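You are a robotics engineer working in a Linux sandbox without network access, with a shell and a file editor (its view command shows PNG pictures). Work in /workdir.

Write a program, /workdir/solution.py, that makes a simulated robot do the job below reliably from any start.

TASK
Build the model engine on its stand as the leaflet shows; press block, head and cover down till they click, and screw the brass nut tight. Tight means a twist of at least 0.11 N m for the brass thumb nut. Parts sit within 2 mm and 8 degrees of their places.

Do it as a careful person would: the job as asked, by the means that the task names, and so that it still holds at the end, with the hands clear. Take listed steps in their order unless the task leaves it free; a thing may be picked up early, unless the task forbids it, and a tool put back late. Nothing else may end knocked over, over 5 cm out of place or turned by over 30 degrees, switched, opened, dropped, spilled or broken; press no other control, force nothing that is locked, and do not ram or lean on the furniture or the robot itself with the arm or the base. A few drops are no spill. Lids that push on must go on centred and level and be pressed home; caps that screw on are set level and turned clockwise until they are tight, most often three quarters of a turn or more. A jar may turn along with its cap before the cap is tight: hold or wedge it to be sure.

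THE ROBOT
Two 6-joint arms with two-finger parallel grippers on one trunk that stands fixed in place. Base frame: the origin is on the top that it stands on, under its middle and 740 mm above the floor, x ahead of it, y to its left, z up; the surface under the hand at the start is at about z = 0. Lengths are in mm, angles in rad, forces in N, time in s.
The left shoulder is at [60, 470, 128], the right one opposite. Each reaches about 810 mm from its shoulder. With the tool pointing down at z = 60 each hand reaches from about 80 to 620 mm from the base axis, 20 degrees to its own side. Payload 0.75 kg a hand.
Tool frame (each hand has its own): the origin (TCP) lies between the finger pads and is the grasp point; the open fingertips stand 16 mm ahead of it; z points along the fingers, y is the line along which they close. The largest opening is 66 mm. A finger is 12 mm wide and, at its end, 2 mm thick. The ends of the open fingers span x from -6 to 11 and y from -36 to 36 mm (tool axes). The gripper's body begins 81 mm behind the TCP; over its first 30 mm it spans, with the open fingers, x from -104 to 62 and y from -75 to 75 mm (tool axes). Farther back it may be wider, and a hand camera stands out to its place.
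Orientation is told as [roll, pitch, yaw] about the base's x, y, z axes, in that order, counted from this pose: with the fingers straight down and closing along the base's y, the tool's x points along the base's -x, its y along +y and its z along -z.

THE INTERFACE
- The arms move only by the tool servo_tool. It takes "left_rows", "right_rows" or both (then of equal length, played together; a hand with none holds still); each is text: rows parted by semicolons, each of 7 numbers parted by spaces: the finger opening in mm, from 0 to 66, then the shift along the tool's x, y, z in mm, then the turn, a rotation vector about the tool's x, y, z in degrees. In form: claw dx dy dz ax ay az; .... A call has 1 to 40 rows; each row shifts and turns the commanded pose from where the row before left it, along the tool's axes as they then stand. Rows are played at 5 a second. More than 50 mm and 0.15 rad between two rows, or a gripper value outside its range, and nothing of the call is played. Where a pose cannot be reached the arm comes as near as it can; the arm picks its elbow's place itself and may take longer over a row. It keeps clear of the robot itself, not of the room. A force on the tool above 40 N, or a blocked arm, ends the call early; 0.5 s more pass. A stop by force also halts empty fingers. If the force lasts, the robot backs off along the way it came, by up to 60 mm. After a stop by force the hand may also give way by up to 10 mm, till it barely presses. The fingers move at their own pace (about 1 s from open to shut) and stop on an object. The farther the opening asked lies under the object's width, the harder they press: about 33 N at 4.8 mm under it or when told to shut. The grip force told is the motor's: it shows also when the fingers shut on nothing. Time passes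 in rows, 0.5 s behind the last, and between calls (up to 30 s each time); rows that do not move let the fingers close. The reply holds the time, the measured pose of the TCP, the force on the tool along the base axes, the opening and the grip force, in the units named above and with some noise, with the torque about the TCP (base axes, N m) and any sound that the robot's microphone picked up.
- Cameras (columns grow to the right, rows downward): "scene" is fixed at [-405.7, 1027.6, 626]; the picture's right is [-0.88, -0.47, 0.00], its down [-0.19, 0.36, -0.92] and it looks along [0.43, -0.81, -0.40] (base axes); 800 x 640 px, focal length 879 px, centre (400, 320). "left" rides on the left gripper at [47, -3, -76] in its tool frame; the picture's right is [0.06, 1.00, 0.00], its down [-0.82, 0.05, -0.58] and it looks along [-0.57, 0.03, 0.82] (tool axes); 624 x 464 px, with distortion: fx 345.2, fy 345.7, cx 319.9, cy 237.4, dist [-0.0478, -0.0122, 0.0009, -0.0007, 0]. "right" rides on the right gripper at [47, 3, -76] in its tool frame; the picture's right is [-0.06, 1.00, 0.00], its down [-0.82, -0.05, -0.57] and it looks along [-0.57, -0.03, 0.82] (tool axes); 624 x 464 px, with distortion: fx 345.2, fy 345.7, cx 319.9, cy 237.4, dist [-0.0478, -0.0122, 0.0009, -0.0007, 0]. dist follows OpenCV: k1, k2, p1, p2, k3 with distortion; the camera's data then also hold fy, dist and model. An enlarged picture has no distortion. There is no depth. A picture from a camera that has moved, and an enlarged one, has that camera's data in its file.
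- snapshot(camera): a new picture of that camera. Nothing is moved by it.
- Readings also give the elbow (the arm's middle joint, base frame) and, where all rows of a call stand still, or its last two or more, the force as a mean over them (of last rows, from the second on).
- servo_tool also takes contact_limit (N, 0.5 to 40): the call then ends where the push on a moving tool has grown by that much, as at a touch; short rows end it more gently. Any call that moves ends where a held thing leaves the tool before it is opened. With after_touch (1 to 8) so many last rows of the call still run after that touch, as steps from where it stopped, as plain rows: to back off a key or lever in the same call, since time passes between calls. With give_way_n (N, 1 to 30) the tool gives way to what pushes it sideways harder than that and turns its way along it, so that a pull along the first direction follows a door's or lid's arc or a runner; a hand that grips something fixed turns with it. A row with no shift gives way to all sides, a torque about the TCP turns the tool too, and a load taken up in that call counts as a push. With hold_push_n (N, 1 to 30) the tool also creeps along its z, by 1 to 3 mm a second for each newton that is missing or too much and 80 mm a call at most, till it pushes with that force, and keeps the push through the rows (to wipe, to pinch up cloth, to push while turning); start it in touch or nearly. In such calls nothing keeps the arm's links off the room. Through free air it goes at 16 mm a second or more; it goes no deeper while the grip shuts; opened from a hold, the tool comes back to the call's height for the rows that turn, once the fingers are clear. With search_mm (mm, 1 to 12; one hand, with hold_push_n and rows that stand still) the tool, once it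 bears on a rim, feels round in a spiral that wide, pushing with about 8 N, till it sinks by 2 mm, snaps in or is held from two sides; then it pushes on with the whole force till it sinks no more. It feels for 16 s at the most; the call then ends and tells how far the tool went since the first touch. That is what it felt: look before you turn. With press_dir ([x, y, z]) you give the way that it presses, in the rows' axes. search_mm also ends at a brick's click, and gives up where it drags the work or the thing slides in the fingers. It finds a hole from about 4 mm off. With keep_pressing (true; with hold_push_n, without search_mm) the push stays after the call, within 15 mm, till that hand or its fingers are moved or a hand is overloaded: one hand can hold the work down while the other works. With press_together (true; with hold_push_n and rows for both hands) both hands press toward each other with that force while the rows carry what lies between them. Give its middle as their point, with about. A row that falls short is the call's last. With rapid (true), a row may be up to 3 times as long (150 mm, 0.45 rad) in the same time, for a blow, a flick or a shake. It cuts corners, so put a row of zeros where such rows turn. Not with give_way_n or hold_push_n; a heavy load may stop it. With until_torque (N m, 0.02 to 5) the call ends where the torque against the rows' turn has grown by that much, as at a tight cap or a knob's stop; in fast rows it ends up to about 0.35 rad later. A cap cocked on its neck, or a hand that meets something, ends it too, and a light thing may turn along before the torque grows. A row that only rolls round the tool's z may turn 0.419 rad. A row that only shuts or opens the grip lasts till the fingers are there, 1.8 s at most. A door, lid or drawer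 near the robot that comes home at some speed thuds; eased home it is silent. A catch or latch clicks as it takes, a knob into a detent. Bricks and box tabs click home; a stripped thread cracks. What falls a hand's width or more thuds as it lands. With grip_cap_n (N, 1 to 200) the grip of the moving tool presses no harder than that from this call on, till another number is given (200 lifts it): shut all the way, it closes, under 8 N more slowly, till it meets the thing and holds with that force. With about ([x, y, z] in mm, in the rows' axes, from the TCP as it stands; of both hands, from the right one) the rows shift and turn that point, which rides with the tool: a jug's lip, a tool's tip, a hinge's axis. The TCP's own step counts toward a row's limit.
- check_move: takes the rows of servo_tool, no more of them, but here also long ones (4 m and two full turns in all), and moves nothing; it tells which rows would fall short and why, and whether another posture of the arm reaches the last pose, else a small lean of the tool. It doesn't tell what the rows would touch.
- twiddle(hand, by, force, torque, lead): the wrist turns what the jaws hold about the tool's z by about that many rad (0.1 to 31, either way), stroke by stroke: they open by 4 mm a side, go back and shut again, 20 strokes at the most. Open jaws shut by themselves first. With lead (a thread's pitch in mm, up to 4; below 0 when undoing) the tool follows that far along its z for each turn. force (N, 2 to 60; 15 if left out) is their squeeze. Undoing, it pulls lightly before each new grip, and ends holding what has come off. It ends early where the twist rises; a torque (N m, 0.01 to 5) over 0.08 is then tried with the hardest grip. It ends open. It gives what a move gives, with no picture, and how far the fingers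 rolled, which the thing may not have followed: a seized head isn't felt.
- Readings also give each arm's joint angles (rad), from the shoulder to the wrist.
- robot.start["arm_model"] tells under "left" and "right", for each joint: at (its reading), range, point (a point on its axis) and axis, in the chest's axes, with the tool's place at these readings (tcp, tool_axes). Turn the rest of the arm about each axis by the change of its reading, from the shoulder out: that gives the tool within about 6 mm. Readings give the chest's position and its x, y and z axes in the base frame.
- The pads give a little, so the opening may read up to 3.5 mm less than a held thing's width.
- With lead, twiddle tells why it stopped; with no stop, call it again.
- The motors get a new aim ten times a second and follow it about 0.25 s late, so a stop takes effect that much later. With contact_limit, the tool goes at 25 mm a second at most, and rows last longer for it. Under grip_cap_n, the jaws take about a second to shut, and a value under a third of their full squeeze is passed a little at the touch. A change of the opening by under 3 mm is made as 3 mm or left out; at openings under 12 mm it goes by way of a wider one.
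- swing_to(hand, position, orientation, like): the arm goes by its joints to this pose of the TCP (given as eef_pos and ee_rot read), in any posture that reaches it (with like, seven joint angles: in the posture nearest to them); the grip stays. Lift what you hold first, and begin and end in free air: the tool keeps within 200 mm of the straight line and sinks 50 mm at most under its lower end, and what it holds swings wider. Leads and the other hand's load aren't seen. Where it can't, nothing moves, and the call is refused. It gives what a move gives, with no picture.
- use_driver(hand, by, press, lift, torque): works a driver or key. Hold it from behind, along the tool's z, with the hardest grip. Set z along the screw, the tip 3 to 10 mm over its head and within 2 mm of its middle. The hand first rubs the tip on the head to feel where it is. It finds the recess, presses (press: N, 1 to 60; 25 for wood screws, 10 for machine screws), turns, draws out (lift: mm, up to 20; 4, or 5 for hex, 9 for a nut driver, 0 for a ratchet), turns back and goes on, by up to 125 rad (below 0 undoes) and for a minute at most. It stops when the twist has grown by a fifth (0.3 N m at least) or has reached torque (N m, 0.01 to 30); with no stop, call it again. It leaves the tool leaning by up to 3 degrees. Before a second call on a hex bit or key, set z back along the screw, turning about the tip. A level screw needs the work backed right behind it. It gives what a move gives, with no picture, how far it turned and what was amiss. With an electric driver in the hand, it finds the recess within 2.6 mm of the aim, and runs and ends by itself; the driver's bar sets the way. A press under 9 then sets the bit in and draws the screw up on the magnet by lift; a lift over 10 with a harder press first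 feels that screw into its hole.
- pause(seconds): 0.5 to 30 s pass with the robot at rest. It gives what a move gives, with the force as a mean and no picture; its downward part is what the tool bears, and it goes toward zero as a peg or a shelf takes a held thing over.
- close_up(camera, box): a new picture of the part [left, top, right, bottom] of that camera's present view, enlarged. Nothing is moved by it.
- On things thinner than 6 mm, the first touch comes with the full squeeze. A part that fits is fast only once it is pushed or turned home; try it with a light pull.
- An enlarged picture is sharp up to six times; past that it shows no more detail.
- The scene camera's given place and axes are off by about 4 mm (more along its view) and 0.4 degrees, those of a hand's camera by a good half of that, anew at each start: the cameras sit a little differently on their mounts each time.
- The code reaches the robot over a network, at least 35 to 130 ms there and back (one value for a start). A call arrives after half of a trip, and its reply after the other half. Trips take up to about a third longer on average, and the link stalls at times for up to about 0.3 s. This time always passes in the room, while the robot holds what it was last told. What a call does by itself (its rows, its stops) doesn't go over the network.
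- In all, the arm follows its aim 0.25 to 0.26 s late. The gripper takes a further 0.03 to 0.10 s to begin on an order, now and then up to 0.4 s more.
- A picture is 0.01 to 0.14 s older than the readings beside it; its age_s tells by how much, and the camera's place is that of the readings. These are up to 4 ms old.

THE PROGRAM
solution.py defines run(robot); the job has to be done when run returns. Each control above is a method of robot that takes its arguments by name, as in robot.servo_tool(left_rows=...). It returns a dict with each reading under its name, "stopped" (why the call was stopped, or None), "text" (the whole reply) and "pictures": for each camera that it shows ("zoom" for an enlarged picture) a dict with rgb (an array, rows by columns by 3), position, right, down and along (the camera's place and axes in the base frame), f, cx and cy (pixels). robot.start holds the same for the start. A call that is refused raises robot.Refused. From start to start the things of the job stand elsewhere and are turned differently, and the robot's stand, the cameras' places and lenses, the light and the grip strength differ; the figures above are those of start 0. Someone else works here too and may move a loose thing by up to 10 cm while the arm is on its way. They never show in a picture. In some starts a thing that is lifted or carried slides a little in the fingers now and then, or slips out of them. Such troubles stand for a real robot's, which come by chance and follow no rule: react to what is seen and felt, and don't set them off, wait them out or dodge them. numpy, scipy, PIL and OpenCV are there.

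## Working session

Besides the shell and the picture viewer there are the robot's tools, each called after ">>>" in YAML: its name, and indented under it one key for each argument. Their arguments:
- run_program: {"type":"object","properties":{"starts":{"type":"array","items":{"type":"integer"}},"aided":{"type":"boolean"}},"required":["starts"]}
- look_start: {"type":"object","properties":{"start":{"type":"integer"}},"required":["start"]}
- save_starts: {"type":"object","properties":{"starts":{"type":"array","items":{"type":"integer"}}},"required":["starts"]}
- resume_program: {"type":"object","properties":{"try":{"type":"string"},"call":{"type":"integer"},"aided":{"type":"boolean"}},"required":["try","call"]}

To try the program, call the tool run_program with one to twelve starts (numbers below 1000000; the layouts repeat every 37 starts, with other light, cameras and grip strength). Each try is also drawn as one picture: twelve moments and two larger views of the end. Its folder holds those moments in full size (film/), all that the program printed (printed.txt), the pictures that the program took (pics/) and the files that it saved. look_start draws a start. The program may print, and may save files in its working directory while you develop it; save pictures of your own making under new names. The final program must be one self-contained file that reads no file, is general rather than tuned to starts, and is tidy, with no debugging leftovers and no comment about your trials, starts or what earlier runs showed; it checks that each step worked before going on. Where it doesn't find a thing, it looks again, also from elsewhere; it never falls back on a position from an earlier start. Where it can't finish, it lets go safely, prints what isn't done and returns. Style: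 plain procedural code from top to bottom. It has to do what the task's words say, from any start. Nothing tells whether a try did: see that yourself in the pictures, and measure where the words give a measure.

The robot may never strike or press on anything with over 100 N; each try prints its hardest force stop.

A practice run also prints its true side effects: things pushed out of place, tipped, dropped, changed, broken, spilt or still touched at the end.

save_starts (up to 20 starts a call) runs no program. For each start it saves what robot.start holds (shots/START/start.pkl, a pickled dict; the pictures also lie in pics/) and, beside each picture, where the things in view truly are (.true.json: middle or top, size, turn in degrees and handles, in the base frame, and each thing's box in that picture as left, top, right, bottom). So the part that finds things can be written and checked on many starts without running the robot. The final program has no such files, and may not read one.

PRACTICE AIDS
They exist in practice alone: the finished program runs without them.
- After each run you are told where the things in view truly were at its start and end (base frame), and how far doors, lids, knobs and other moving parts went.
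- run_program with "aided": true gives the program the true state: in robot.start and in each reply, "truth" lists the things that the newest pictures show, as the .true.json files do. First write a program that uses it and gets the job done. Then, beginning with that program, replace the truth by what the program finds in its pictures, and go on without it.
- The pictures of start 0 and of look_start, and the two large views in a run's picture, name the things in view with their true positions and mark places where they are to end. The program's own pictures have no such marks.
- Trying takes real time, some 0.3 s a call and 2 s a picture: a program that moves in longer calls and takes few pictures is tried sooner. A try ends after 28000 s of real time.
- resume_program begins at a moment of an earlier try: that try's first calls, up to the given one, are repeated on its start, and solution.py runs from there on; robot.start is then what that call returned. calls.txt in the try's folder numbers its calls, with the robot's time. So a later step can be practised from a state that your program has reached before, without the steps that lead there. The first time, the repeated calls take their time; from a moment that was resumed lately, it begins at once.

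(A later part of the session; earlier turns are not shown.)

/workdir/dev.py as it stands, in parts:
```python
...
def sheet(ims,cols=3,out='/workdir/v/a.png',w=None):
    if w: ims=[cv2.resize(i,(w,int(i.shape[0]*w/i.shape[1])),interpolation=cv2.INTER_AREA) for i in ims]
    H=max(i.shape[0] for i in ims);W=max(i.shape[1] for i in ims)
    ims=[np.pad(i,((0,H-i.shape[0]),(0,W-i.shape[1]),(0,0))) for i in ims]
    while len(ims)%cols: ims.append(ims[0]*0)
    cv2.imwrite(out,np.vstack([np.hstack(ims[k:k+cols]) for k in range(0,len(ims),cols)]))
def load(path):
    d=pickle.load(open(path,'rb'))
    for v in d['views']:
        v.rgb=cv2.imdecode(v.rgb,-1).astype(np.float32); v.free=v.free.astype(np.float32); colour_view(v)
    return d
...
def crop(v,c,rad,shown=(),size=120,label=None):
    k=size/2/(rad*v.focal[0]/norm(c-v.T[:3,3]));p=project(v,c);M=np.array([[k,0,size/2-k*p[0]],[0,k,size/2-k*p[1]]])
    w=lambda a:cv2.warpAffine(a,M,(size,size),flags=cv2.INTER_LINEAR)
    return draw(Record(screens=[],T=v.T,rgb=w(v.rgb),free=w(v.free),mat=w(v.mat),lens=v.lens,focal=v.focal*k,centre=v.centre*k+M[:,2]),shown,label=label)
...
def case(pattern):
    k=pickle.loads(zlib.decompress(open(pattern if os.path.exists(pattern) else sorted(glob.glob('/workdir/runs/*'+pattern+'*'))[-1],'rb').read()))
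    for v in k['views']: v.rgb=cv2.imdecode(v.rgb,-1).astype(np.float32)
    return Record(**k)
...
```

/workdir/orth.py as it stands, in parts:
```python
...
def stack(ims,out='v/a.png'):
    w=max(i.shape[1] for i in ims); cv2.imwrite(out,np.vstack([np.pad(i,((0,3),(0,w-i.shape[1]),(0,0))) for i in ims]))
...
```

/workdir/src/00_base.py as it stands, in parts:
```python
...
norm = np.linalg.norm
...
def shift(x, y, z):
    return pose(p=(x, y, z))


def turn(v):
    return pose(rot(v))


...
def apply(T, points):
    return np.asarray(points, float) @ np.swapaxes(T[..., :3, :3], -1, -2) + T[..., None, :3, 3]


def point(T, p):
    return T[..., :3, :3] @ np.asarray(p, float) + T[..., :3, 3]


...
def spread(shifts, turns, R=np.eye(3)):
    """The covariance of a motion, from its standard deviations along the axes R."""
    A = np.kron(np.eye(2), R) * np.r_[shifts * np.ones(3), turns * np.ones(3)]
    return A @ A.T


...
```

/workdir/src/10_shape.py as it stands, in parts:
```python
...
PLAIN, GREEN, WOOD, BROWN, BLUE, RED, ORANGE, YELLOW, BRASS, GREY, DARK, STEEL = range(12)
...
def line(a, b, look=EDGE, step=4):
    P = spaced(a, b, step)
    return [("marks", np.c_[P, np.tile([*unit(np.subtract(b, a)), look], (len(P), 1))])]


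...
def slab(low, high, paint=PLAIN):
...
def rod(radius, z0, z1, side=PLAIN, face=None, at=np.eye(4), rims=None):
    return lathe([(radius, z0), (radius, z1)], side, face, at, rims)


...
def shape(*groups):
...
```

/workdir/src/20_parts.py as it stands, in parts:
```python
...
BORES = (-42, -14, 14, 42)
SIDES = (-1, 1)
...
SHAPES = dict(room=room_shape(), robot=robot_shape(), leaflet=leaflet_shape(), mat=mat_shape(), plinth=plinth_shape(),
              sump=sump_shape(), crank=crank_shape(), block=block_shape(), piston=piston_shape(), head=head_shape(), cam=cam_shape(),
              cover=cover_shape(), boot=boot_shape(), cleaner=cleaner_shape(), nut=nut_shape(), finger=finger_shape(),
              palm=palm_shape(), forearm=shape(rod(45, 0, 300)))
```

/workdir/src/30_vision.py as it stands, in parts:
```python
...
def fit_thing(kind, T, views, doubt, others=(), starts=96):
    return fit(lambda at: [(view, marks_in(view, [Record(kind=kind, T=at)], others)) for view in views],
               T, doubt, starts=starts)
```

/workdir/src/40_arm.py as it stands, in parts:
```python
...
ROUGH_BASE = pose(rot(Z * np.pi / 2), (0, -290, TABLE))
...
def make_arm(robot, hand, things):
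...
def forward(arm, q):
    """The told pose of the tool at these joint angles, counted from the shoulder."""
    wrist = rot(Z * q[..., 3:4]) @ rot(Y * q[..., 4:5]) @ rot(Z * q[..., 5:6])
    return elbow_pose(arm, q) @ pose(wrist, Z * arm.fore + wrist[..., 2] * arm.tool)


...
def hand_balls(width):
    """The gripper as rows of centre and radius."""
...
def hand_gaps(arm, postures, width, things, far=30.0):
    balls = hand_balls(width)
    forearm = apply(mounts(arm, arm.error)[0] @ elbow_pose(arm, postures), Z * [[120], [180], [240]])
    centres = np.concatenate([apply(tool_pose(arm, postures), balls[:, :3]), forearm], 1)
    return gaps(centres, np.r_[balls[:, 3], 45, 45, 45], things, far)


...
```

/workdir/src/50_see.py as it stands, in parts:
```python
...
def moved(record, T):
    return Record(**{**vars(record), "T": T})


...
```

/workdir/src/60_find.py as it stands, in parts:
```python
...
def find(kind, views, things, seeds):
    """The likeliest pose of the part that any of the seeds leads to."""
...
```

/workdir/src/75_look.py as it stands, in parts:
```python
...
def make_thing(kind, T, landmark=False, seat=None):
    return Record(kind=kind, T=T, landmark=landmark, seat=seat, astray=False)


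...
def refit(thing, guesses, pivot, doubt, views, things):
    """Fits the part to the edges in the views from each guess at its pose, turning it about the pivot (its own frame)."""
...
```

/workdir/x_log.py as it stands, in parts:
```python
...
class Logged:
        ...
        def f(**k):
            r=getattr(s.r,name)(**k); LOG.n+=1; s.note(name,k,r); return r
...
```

```bash
cd /workdir && cat > /tmp/b.py <<'E'
exec(open('dev.py').read())
O=pickle.load(open('runs/021_start1/probe.pkl','rb'))
rb=Record(start=pickle.load(open('shots/1/start.pkl','rb'))); arm=make_arm(rb,'right',[])
O=[o for o in O if 'other arm' not in o[2]['text']]
q=np.array([o[1] for o in O]); bad=np.array(['body' in o[2]['text'] for o in O])
T=forward(arm,q); near=norm(T[:,:2,3],axis=1)<290
B=hand_balls(66); C=apply(T,B[:,:3]); res=[]
for cx in(-30,-20,-10,0,10):
 for cy in (-10,0,10):
  for h in range(-170,-40,10):
    d=(norm(C-[cx,cy,h],axis=-1)-B[:,3]).min(1); R=d[bad&near].max(); res.append((((d<R)&~bad&near).sum(),cx,cy,h,R))
print(sorted(res)[:5],(bad&near).sum())
from scipy.optimize import differential_evolution as de
Tn,bn=T[near],bad[near]
def sc(p):
    P=apply(Tn,[[0,0,p[2]],[p[4],0,p[5]],[p[7],0,p[8]]]); return (norm(P-[p[0],0,p[1]],axis=-1)-[p[3],p[6],p[9]]).min(1)
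r=de(lambda p:np.log1p(np.exp(np.clip(sc(p)*np.where(bn,1,-1)/2,-30,30))).sum(),[(-40,20),(-150,-30),(-40,20),(100,200),(-20,40),(-140,-40),(80,220),(-110,-30),(-140,-80),(80,220)],seed=1,maxiter=300)
print(r.x,r.fun,np.sort(sc(r.x)[bn])[-6:],np.sort(sc(r.x)[~bn])[:6])
g=hand_gaps(arm,q,66,[make_thing("robot",ROUGH_BASE)],90.)[0]
for i in np.flatnonzero(bad&~near): print('%.0f'%g[i],q[i],(T[i,:3,3]+arm.shoulder).round(),O[i][2]['text'][28:120])
E
python /tmp/b.py
```

```text
[(np.int64(219), -30, 10, -170, np.float64(245.19122391770324)), (np.int64(226), -30, 10, -160, np.float64(242.68910105013552)), (np.int64(226), -20, 10, -170, np.float64(243.90780810547344)), (np.int64(228), -30, 0, -170, np.float64(254.72567644409372)), (np.int64(230), -30, 10, -150, np.float64(240.57430132422095))] 93
[   2.01  -95.59  -31.59  112.33   -0.66  -58.76  180.75  -54.36 -114.86  156.03] 130.2180435268177 [ 10.32  10.89  10.94  16.79  19.34 130.77] [-37.47 -12.41  -8.21  -6.59  -3.71  -3.29]
16 [ 1.84  0.23  1.8  -0.56  1.39 -0.9 ] [  67. -101.  110.]  row 4 (row 4: the arm would meet the robot's body; short by 51.0 mm and 0.576 rad; another 
-4 [ 1.77  0.2   1.82 -0.33  1.07 -0.9 ] [ 36. -65.  87.]  row 4 (row 4: the arm would meet the robot's body; short by 65.0 mm and 0.541 rad; another 
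-9 [ 1.69  0.27  1.62 -0.1   1.41 -2.52] [ 33. -80. 113.]  row 4 (row 4: the arm would meet the robot's body; short by 14.0 mm and 0.192 rad; no clear
-10 [ 1.98  0.42  1.58 -0.69  1.9  -0.86] [  40. -119.  148.]  row 4 (row 4: the arm would meet the robot's body; short by 73.0 mm and 0.716 rad; no clear
30 [ 2.    0.14  1.53 -0.63  1.86 -0.74] [  27. -125.  239.]  row 4 (row 4: the arm would meet the robot's body; short by 48.0 mm and 0.419 rad; another 
```

```bash
cd /workdir && cat > /tmp/b.py <<'E'
exec(open('dev.py').read())
O=pickle.load(open('runs/021_start1/probe.pkl','rb'))
rb=Record(start=pickle.load(open('shots/1/start.pkl','rb'))); arm=make_arm(rb,'right',[])
O=[o for o in O if 'other arm' not in o[2]['text']]
q=np.array([o[1] for o in O]); bad=np.array(['body' in o[2]['text'] for o in O])
T=forward(arm,q); near=norm(T[:,:2,3],axis=1)<265
B=hand_balls(66); C=apply(T,B[:,:3])[near]; bn=bad[near]; res=[]
for R in range(0,150,10):
  for H in range(-130,80,10):
   for nm,o in(('cyl',2),('box',np.inf)):
    e=np.stack([norm(C[...,:2],ord=o,axis=-1)-R,C[...,2]-H],-1); d=(norm(e.clip(0),axis=-1)+e.max(-1).clip(None,0)-B[:,3]).min(1)
    err,m=min((((d<m)!=bn).sum(),m) for m in range(-10,160,2)); res.append((int(err),nm,R,H,m))
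print(sorted(res)[:8],bn.sum(),len(bn))
from scipy.optimize import differential_evolution as de
Tn=T[near]
def sc(p):
    P=apply(Tn,[[p[3],0,p[4]],[p[6],0,p[7]]]); e=np.stack([norm(P[...,:2]-[p[0],0],axis=-1)-p[2],P[...,2]-p[1]],-1); return (norm(e.clip(0),axis=-1)-[p[5],p[8]]).min(1)
r=de(lambda p:np.log1p(np.exp(np.clip(sc(p)*np.where(bn,1,-1)/2,-30,5))).sum(),[(-40,20),(-150,60),(0,130),(-20,30),(-90,20),(20,200),(-110,30),(-160,-60),(30,220)],seed=1,maxiter=400,popsize=25)
print(r.x,r.fun,np.sort(sc(r.x)[bn])[-8:],np.sort(sc(r.x)[~bn])[:8])
im=np.full((700,1400,3),255,np.uint8)
for t,b in zip(Tn,bn):
    P=apply(t,[[0,0,15],[0,0,-40]]); c=(0,0,255) if b else (0,160,0)
    a=np.c_[norm(P[:,:2],axis=1)*2.2,300-P[:,2]*2.2].astype(int); cv2.line(im,tuple(a[0].tolist()),tuple(a[1].tolist()),c,1); cv2.circle(im,tuple(a[0].tolist()),3,c,-1)
    a=(P[:,:2]*[1.4,-1.4]+[900,450]).astype(int); cv2.line(im,tuple(a[0].tolist()),tuple(a[1].tolist()),c,1); cv2.circle(im,tuple(a[0].tolist()),3,c,-1)
cv2.circle(im,(900,450),5,0,-1);cv2.circle(im,(0,300),8,0,-1);cv2.imwrite('v/a.png',im)
E
python /tmp/b.py
```

```text
[(18, 'cyl', 70, -60, 38), (20, 'cyl', 0, -120, 122), (20, 'cyl', 30, -100, 88), (20, 'cyl', 40, -90, 78), (20, 'cyl', 50, -80, 62), (20, 'cyl', 80, -60, 28), (21, 'cyl', 20, -110, 100), (21, 'cyl', 30, -90, 84)] 92 373
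[   3.83  -97.24    0.     -2.02  -61.    180.9    17.9  -148.42   73.27] 75.29140370061307 [ 3.66  5.16 11.89 12.23 12.57 14.14 18.05 20.67] [-37.4  -10.47  -6.39  -4.95  -3.79  -2.9   -1.83  -1.82]
```

View /workdir/v/a.png

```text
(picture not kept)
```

```bash
cd /workdir && cat > /tmp/b.py <<'E'
exec(open('dev.py').read())
O=pickle.load(open('runs/021_start1/probe.pkl','rb'))
rb=Record(start=pickle.load(open('shots/1/start.pkl','rb'))); arm=make_arm(rb,'right',[])
O=[o for o in O if 'other arm' not in o[2]['text']]
q=np.array([o[1] for o in O]); bad=np.array(['body' in o[2]['text'] for o in O])
T=forward(arm,q); near=norm(T[:,:2,3],axis=1)<265; Tn,bn=T[near],bad[near]
from scipy.optimize import differential_evolution as de
def sc(p):
    P=apply(Tn,[[0,s*p[1],p[2]] for s in SIDES]+[[0,s*p[4],p[5]] for s in SIDES]+[[p[7],0,p[8]]]); return (norm(P-[0,0,p[0]],axis=-1)-p[[3,3,6,6,9]]).min(1)
for seed in 1,2,3:
  r=de(lambda p:np.log1p(np.exp(np.clip(sc(p)*np.where(bn,1,-1)/2,-30,10))).sum(),[(-135,-60),(0,50),(-60,20),(100,200),(10,80),(-130,-60),(100,220),(-110,-40),(-140,-90),(100,200)],seed=seed,maxiter=300,popsize=15)
  print(r.x,r.fun,np.sort(sc(r.x)[bn])[-8:],np.sort(sc(r.x)[~bn])[:8])
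E
OMP_NUM_THREADS=1 python /tmp/b.py
```

```text
[ -97.4    13.09  -43.35  165.63   53.17  -77.49  140.85  -50.31 -105.8   159.69] 79.9899065126635 [ 2.77  6.23  7.45  8.38  9.91 12.02 13.65 21.84] [-31.22 -13.92  -9.22  -7.17  -4.14  -2.15  -1.68  -0.58]
[ -97.37   13.08  -43.33  165.6    53.53  -77.27  140.57  -67.34 -108.26  151.07] 79.9819638483405 [ 2.8   6.24  7.47  8.38  9.92 12.01 13.66 21.84] [-31.2  -13.91  -9.22  -7.17  -4.14  -2.13  -1.69  -0.55]
[ -97.27   13.09  -43.31  165.52   53.73  -77.89  140.47  -52.83 -106.8   158.6 ] 79.98426495208892 [ 2.81  6.23  7.47  8.34  9.92 11.98 13.67 21.81] [-31.17 -13.93  -9.24  -7.18  -4.16  -2.12  -1.72  -0.54]
```

```bash
cd /workdir && cat > /tmp/b.py <<'E'
exec(open('dev.py').read())
ims=[]
for nm in '020_start4/c0643_check','020_start4/c0819_insp':
    c=case(nm); f=refit(c.thing,c.guesses,c.pivot,c.doubt,c.views,c.things); th=moved(c.thing,f.T)
    head=[t for t in c.things if t.kind=='head']
    for v in c.views:
        for z in(-50,58):
            p=point(f.T,(0,0,z)); ims+=[crop(v,p,24,[],400),crop(v,p,24,[th]+head,400)]
sheet(ims,4)
E
python /tmp/b.py
```

```text
refit cam 2 0.41 204 [ 0.13 -0.11 -0.6  -0.32  5.73 -3.63]
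refit cam 2 0.48 280 [  0.13  -0.74  -1.94  -1.02 -10.47  -6.58]
```

View /workdir/v/a.png

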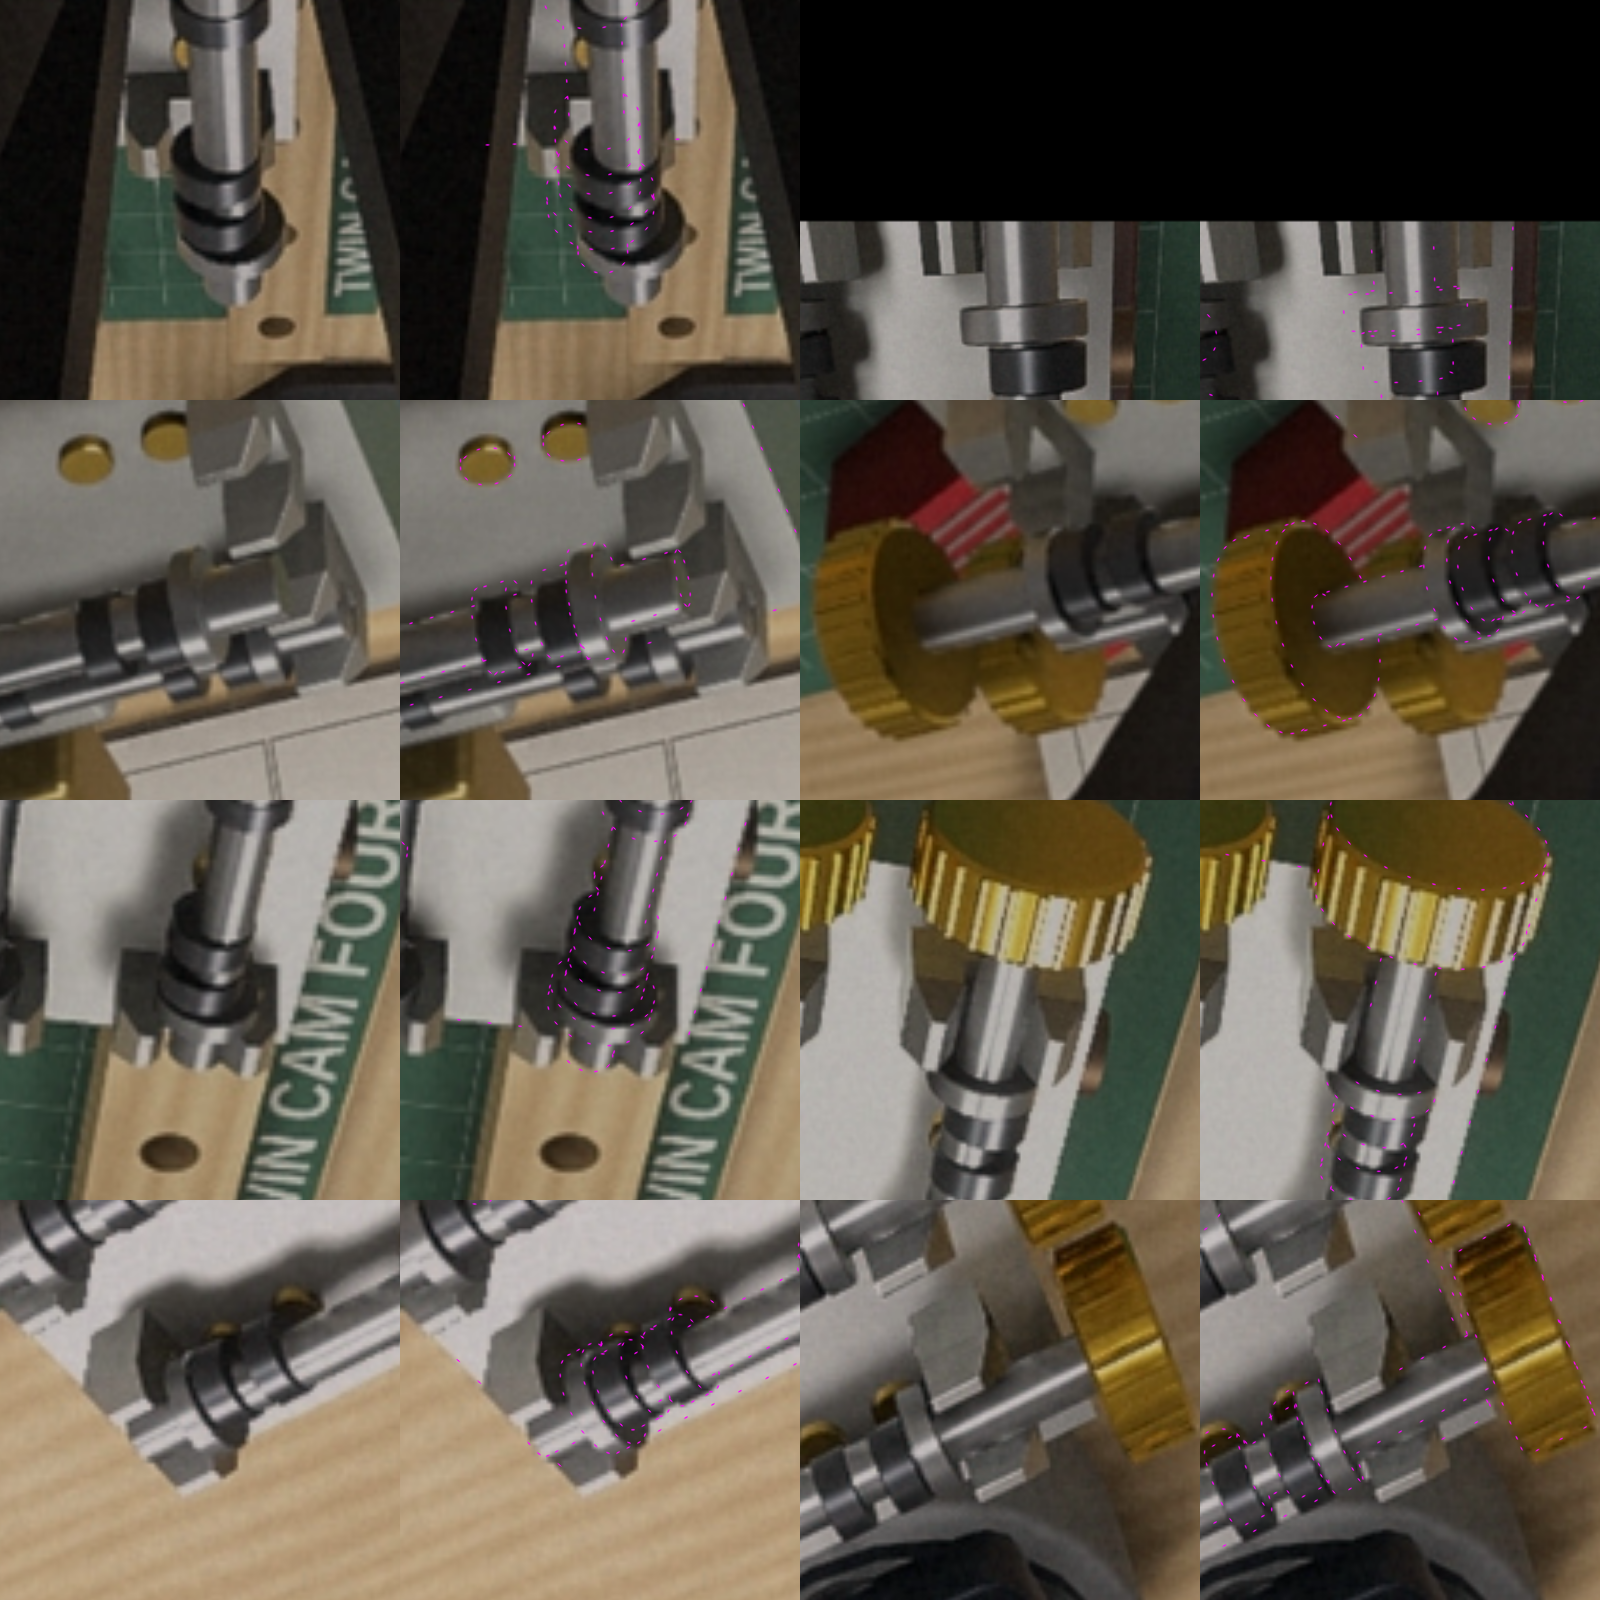

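```bash
cd /workdir && cat > /tmp/b.py <<'E'
exec(open('dev.py').read())
QUIET[0]=True
def cam2(r=4.7,gear=11.2):
    lobes=[slab((-r,-r,x+s*3.5-2),(r,r,x+s*3.5+2),DARK) for x in BORES for s in SIDES]
    collars = [rod(6.2, s * 49.5 - 1.5, s * 49.5 + 1.5, STEEL) for s in SIDES]
    return shape(rod(3, -59.4, 68, STEEL), rod(gear, 68, 76, BRASS), *lobes, *collars)
S=[SHAPES['cam'],cam2()]
for f in sorted(glob.glob('runs/020*/c0*_cam.pkl')):
    c=case(f); out=f[9:-8]
    if 'find' in f and int(f.split('/c')[1][:4])>700: continue
    for s in S:
        SHAPES['cam']=s
        r=find('cam',c.views,c.things,c.seeds) if 'find' in f else refit(c.thing,c.guesses,c.pivot,c.doubt,c.views,c.things)
        out+=' | %.2f %3d %s %s'%(r.share,r.support,point(r.T,(0,0,-55)).round(1),point(r.T,(0,0,55))[1:].round(1))
    print(re.sub(' +',' ',out))
E
OMP_NUM_THREADS=1 python /tmp/b.py
```

```text
start10/c0413_find | 0.52 312 [150. -11.4 14. ] [-13.2 15.6] | 0.55 159 [150.1 -11.7 14.2] [-12. 14.7]
start10/c0416_reach_for | 0.50 131 [149.9 -11.7 15. ] [-12.3 17. ] | 0.58 57 [150.2 -12.3 15.5] [-12.2 15.9]
start10/c0430_check_hold | 0.51 261 [-55.5 -56. 196.6] [-57.4 194.1] | 0.62 162 [-55.5 -56.1 196.7] [-57.4 194.2]
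start10/c0435_check_hold | 0.47 239 [-54.1 -54.8 170.3] [-56. 172.7] | 0.52 138 [-54.2 -55. 172. ] [-56. 172.7]
start10/c0455_inspect | 0.46 275 [-56.3 -57.1 156.3] [-57.8 155.6] | 0.59 166 [-55.9 -57. 156.9] [-57.1 156.6]
start10/c0461_find | 0.48 272 [149.7 -61.7 12.9] [-62.3 15.2] | 0.49 136 [149.7 -60.7 14.1] [-61.7 14.9]
start10/c0464_reach_for | 0.50 125 [149.6 -60.6 16. ] [-62.9 16.5] | 0.63 60 [149.7 -62.8 12.8] [-62.4 15.1]
start10/c0477_check_hold | 0.39 195 [-54.3 -85.7 193.1] [-86.4 194.9] | 0.46 117 [-54.3 -87. 194.6] [-86.8 195.4]
start10/c0482_check_hold | 0.43 211 [-56.8 -87. 174.6] [-86.6 175.9] | 0.49 124 [-56.7 -87. 175.4] [-86.4 175.9]
start10/c0504_inspect | 0.52 310 [-56.2 -85.2 155.3] [-86.3 156.3] | 0.59 168 [-56.2 -85.3 155.4] [-85.2 155. ]
start4/c0573_find | 0.47 280 [149.8 -13.9 14.9] [-13.5 14.9] | 0.52 142 [149.8 -13.8 15. ] [-13.5 14.9]
start4/c0576_reach_for | 0.44 113 [149.7 -11.4 15. ] [-12.5 15.7] | 0.59 59 [149.7 -12.2 15.2] [-12.1 15. ]
start4/c0592_check_hold | 0.32 163 [-53.6 -58.8 191.9] [-58.8 195.8] | 0.48 116 [-54.2 -60. 195.4] [-59.8 195.9]
start4/c0597_check_hold | 0.42 203 [-55.4 -61.7 175. ] [-58.6 174.8] | 0.44 105 [-55.7 -57.5 173.5] [-58.5 174.8]
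start4/c0614_inspect | 0.49 278 [-55.7 -58.4 155.5] [-57.7 156.6] | 0.54 143 [-55.6 -56.7 157.5] [-56.6 157.6]
start4/c0620_find | 0.57 336 [149.6 -61.7 14.3] [-61.9 14.7] | 0.62 184 [149.7 -61.8 14.4] [-61.9 14.8]
start4/c0623_reach_for | 0.46 120 [149.9 -61.5 15.1] [-61.8 16.9] | 0.51 47 [149.8 -63.3 14.8] [-63.6 14.7]
start4/c0638_check_hold | 0.39 197 [-55.2 -86.6 192.1] [-87.9 194.5] | 0.46 113 [-55.9 -88.7 194.1] [-88.5 195.6]
start4/c0643_check_hold | 0.41 204 [-55.5 -86.2 172.2] [-85.9 172.5] | 0.47 117 [-55.4 -86.3 172.4] [-85.7 172.4]
start4/c0659_inspect | 0.39 231 [-56.2 -84.6 166. ] [-84.1 165.6] | 0.57 164 [-57.2 -86. 164.8] [-86.1 160. ]
start4/c0665_find | 0.56 336 [-57.3 -86.3 163.7] [-86.8 158.9] | 0.30 62 [-54.2 -64.7 135.6] [-81.5 163.8]
start4/c0685_find | 0.77 22 [-59.7 -76. 138.4] [-69. 134.8] | 0.72 22 [-59.7 -67.6 139.6] [-69.2 137.2]
start4/c0691_find | 0.37 216 [-56.9 -79.5 152.7] [-85. 156.3] | 0.52 135 [-54.9 -74.8 148. ] [-85.9 157.5]
start4/c0695_reach_for | 0.27 65 [-55.2 -76.1 147.9] [-85.2 156.3] | 0.43 50 [-55.2 -79.2 147.7] [-86.7 156.2]
start4/c0785_reach_for | 0.46 118 [-57. -85.5 163.9] [-87.4 155.6] | 0.47 45 [-57. -84.8 162. ] [-85.9 155.2]
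start4/c0799_check_hold | 0.33 162 [-56.8 -88. 199.5] [-83.4 198.6] | 0.41 98 [-56.3 -85.1 197.4] [-87.4 203.4]
start4/c0804_check_hold | 0.37 177 [-56. -85. 176.1] [-85.8 177.7] | 0.40 96 [-56.4 -85.9 176.5] [-84.7 176.5]
start4/c0819_inspect | 0.48 280 [-55.2 -85.6 157.3] [-86.3 156.8] | 0.57 153 [-55.2 -86.1 156.9] [-86.3 156.7]
```

```bash
cd /workdir && cat > /tmp/b.py <<'E'
exec(open('dev.py').read())
QUIET[0]=True
def cam3(ph,r=4.7,e=1.2,gear=11.2,col=6.2,sh=3,lw=2,lp=3.5,cp=49.5,cw=1.5,end=-59.4,g0=68,g1=76):
    lobes=[rod(r,x+s*lp-lw,x+s*lp+lw,DARK,at=turn(Z*k*np.pi/2)@shift(e,0,0)) for x,k in zip(BORES,ph) for s in SIDES]
    collars = [rod(col, s * cp - cw, s * cp + cw, STEEL) for s in SIDES]
    return shape(rod(sh, end, g0, STEEL), rod(gear, g0, g1, BRASS), *lobes, *collars)
C=[case(n) for n in('020_start10/c0413_find','020_start10/c0461_find','020_start4/c0573_find','020_start4/c0620_find')]
for c in C: c.T=find('cam',c.views,c.things,c.seeds).T
best=(0,)
for p in list(itertools.permutations((1,2,3)))+[(2,2,0),(2,0,2)]:
    SHAPES['cam']=cam3((0,*p))
    R=[max((fit_thing('cam',c.T@turn(Z*k*np.pi/3),c.views,spread(1.2,(.02,.02,.3),c.T[:3,:3]),c.things,48) for k in range(6)),key=lambda f:f.support) for c in C]
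    print(p,[round(r.support) for r in R],flush=True); best=max(best,(sum(r.support for r in R),p,R),key=lambda b:b[0])
P=dict(r=4.7,e=1.2,gear=11.2,col=6.2,sh=3,lw=2,lp=3.5,cp=49.5,cw=1.5,end=-59.4,g0=68,g1=76); R=best[2]
for rnd in range(2):
  for k in P:
    res=[]
    for d in(-.6,-.3,0,.3,.6) if rnd==0 else (-.15,0,.15):
        SHAPES['cam']=cam3((0,*best[1]),**{**P,k:P[k]+d}); S=[fit_thing('cam',r.T,c.views,spread(.4,(.005,.005,.1),c.T[:3,:3]),c.things,8) for c,r in zip(C,R)]
        res.append((np.mean([s.share for s in S]),d,S))
    s,d,R=max(res,key=lambda a:a[0]); P[k]+=d
  print(s,P)
for r in R: print(r.share,point(r.T,(0,0,-55)),point(r.T,(0,0,55)),r.T[:3,0])
E
time OMP_NUM_THREADS=1 python /tmp/b.py
```

```text
(1, 2, 3) [342, 307, 297, 341]
(1, 3, 2) [318, 292, 291, 325]
(2, 1, 3) [339, 296, 296, 324]
(2, 3, 1) [345, 311, 294, 330]
(3, 1, 2) [332, 326, 325, 348]
(3, 2, 1) [326, 297, 295, 334]
(2, 2, 0) [325, 277, 284, 339]
(2, 0, 2) [320, 297, 301, 330]
0.6393704366568956 {'r': 5.0, 'e': 1.2, 'gear': 10.899999999999999, 'col': 6.2, 'sh': 3.6, 'lw': 2, 'lp': 3.5, 'cp': 49.5, 'cw': 1.5, 'end': -58.8, 'g0': 68, 'g1': 76}
0.6608262025404258 {'r': 4.85, 'e': 1.2, 'gear': 10.899999999999999, 'col': 6.05, 'sh': 3.6, 'lw': 2, 'lp': 3.5, 'cp': 49.5, 'cw': 1.5, 'end': -58.8, 'g0': 68, 'g1': 76.15}
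0.6659171869904669 [150.08 -11.84  15.77] [260.08 -11.88  15.43] [ 0.    1.   -0.02]
0.6811971315084978 [149.65 -61.97  15.12] [259.65 -61.8   15.15] [-0.    1.   -0.01]
0.6177201619959776 [149.67 -12.15  14.8 ] [259.67 -12.68  14.73] [0. 1. 0.]
0.6784703296667609 [149.57 -61.94  15.44] [259.57 -61.84  15.35] [-0.    1.    0.01]
real	0m20.076s
user	0m19.965s
sys	0m0.108s
```

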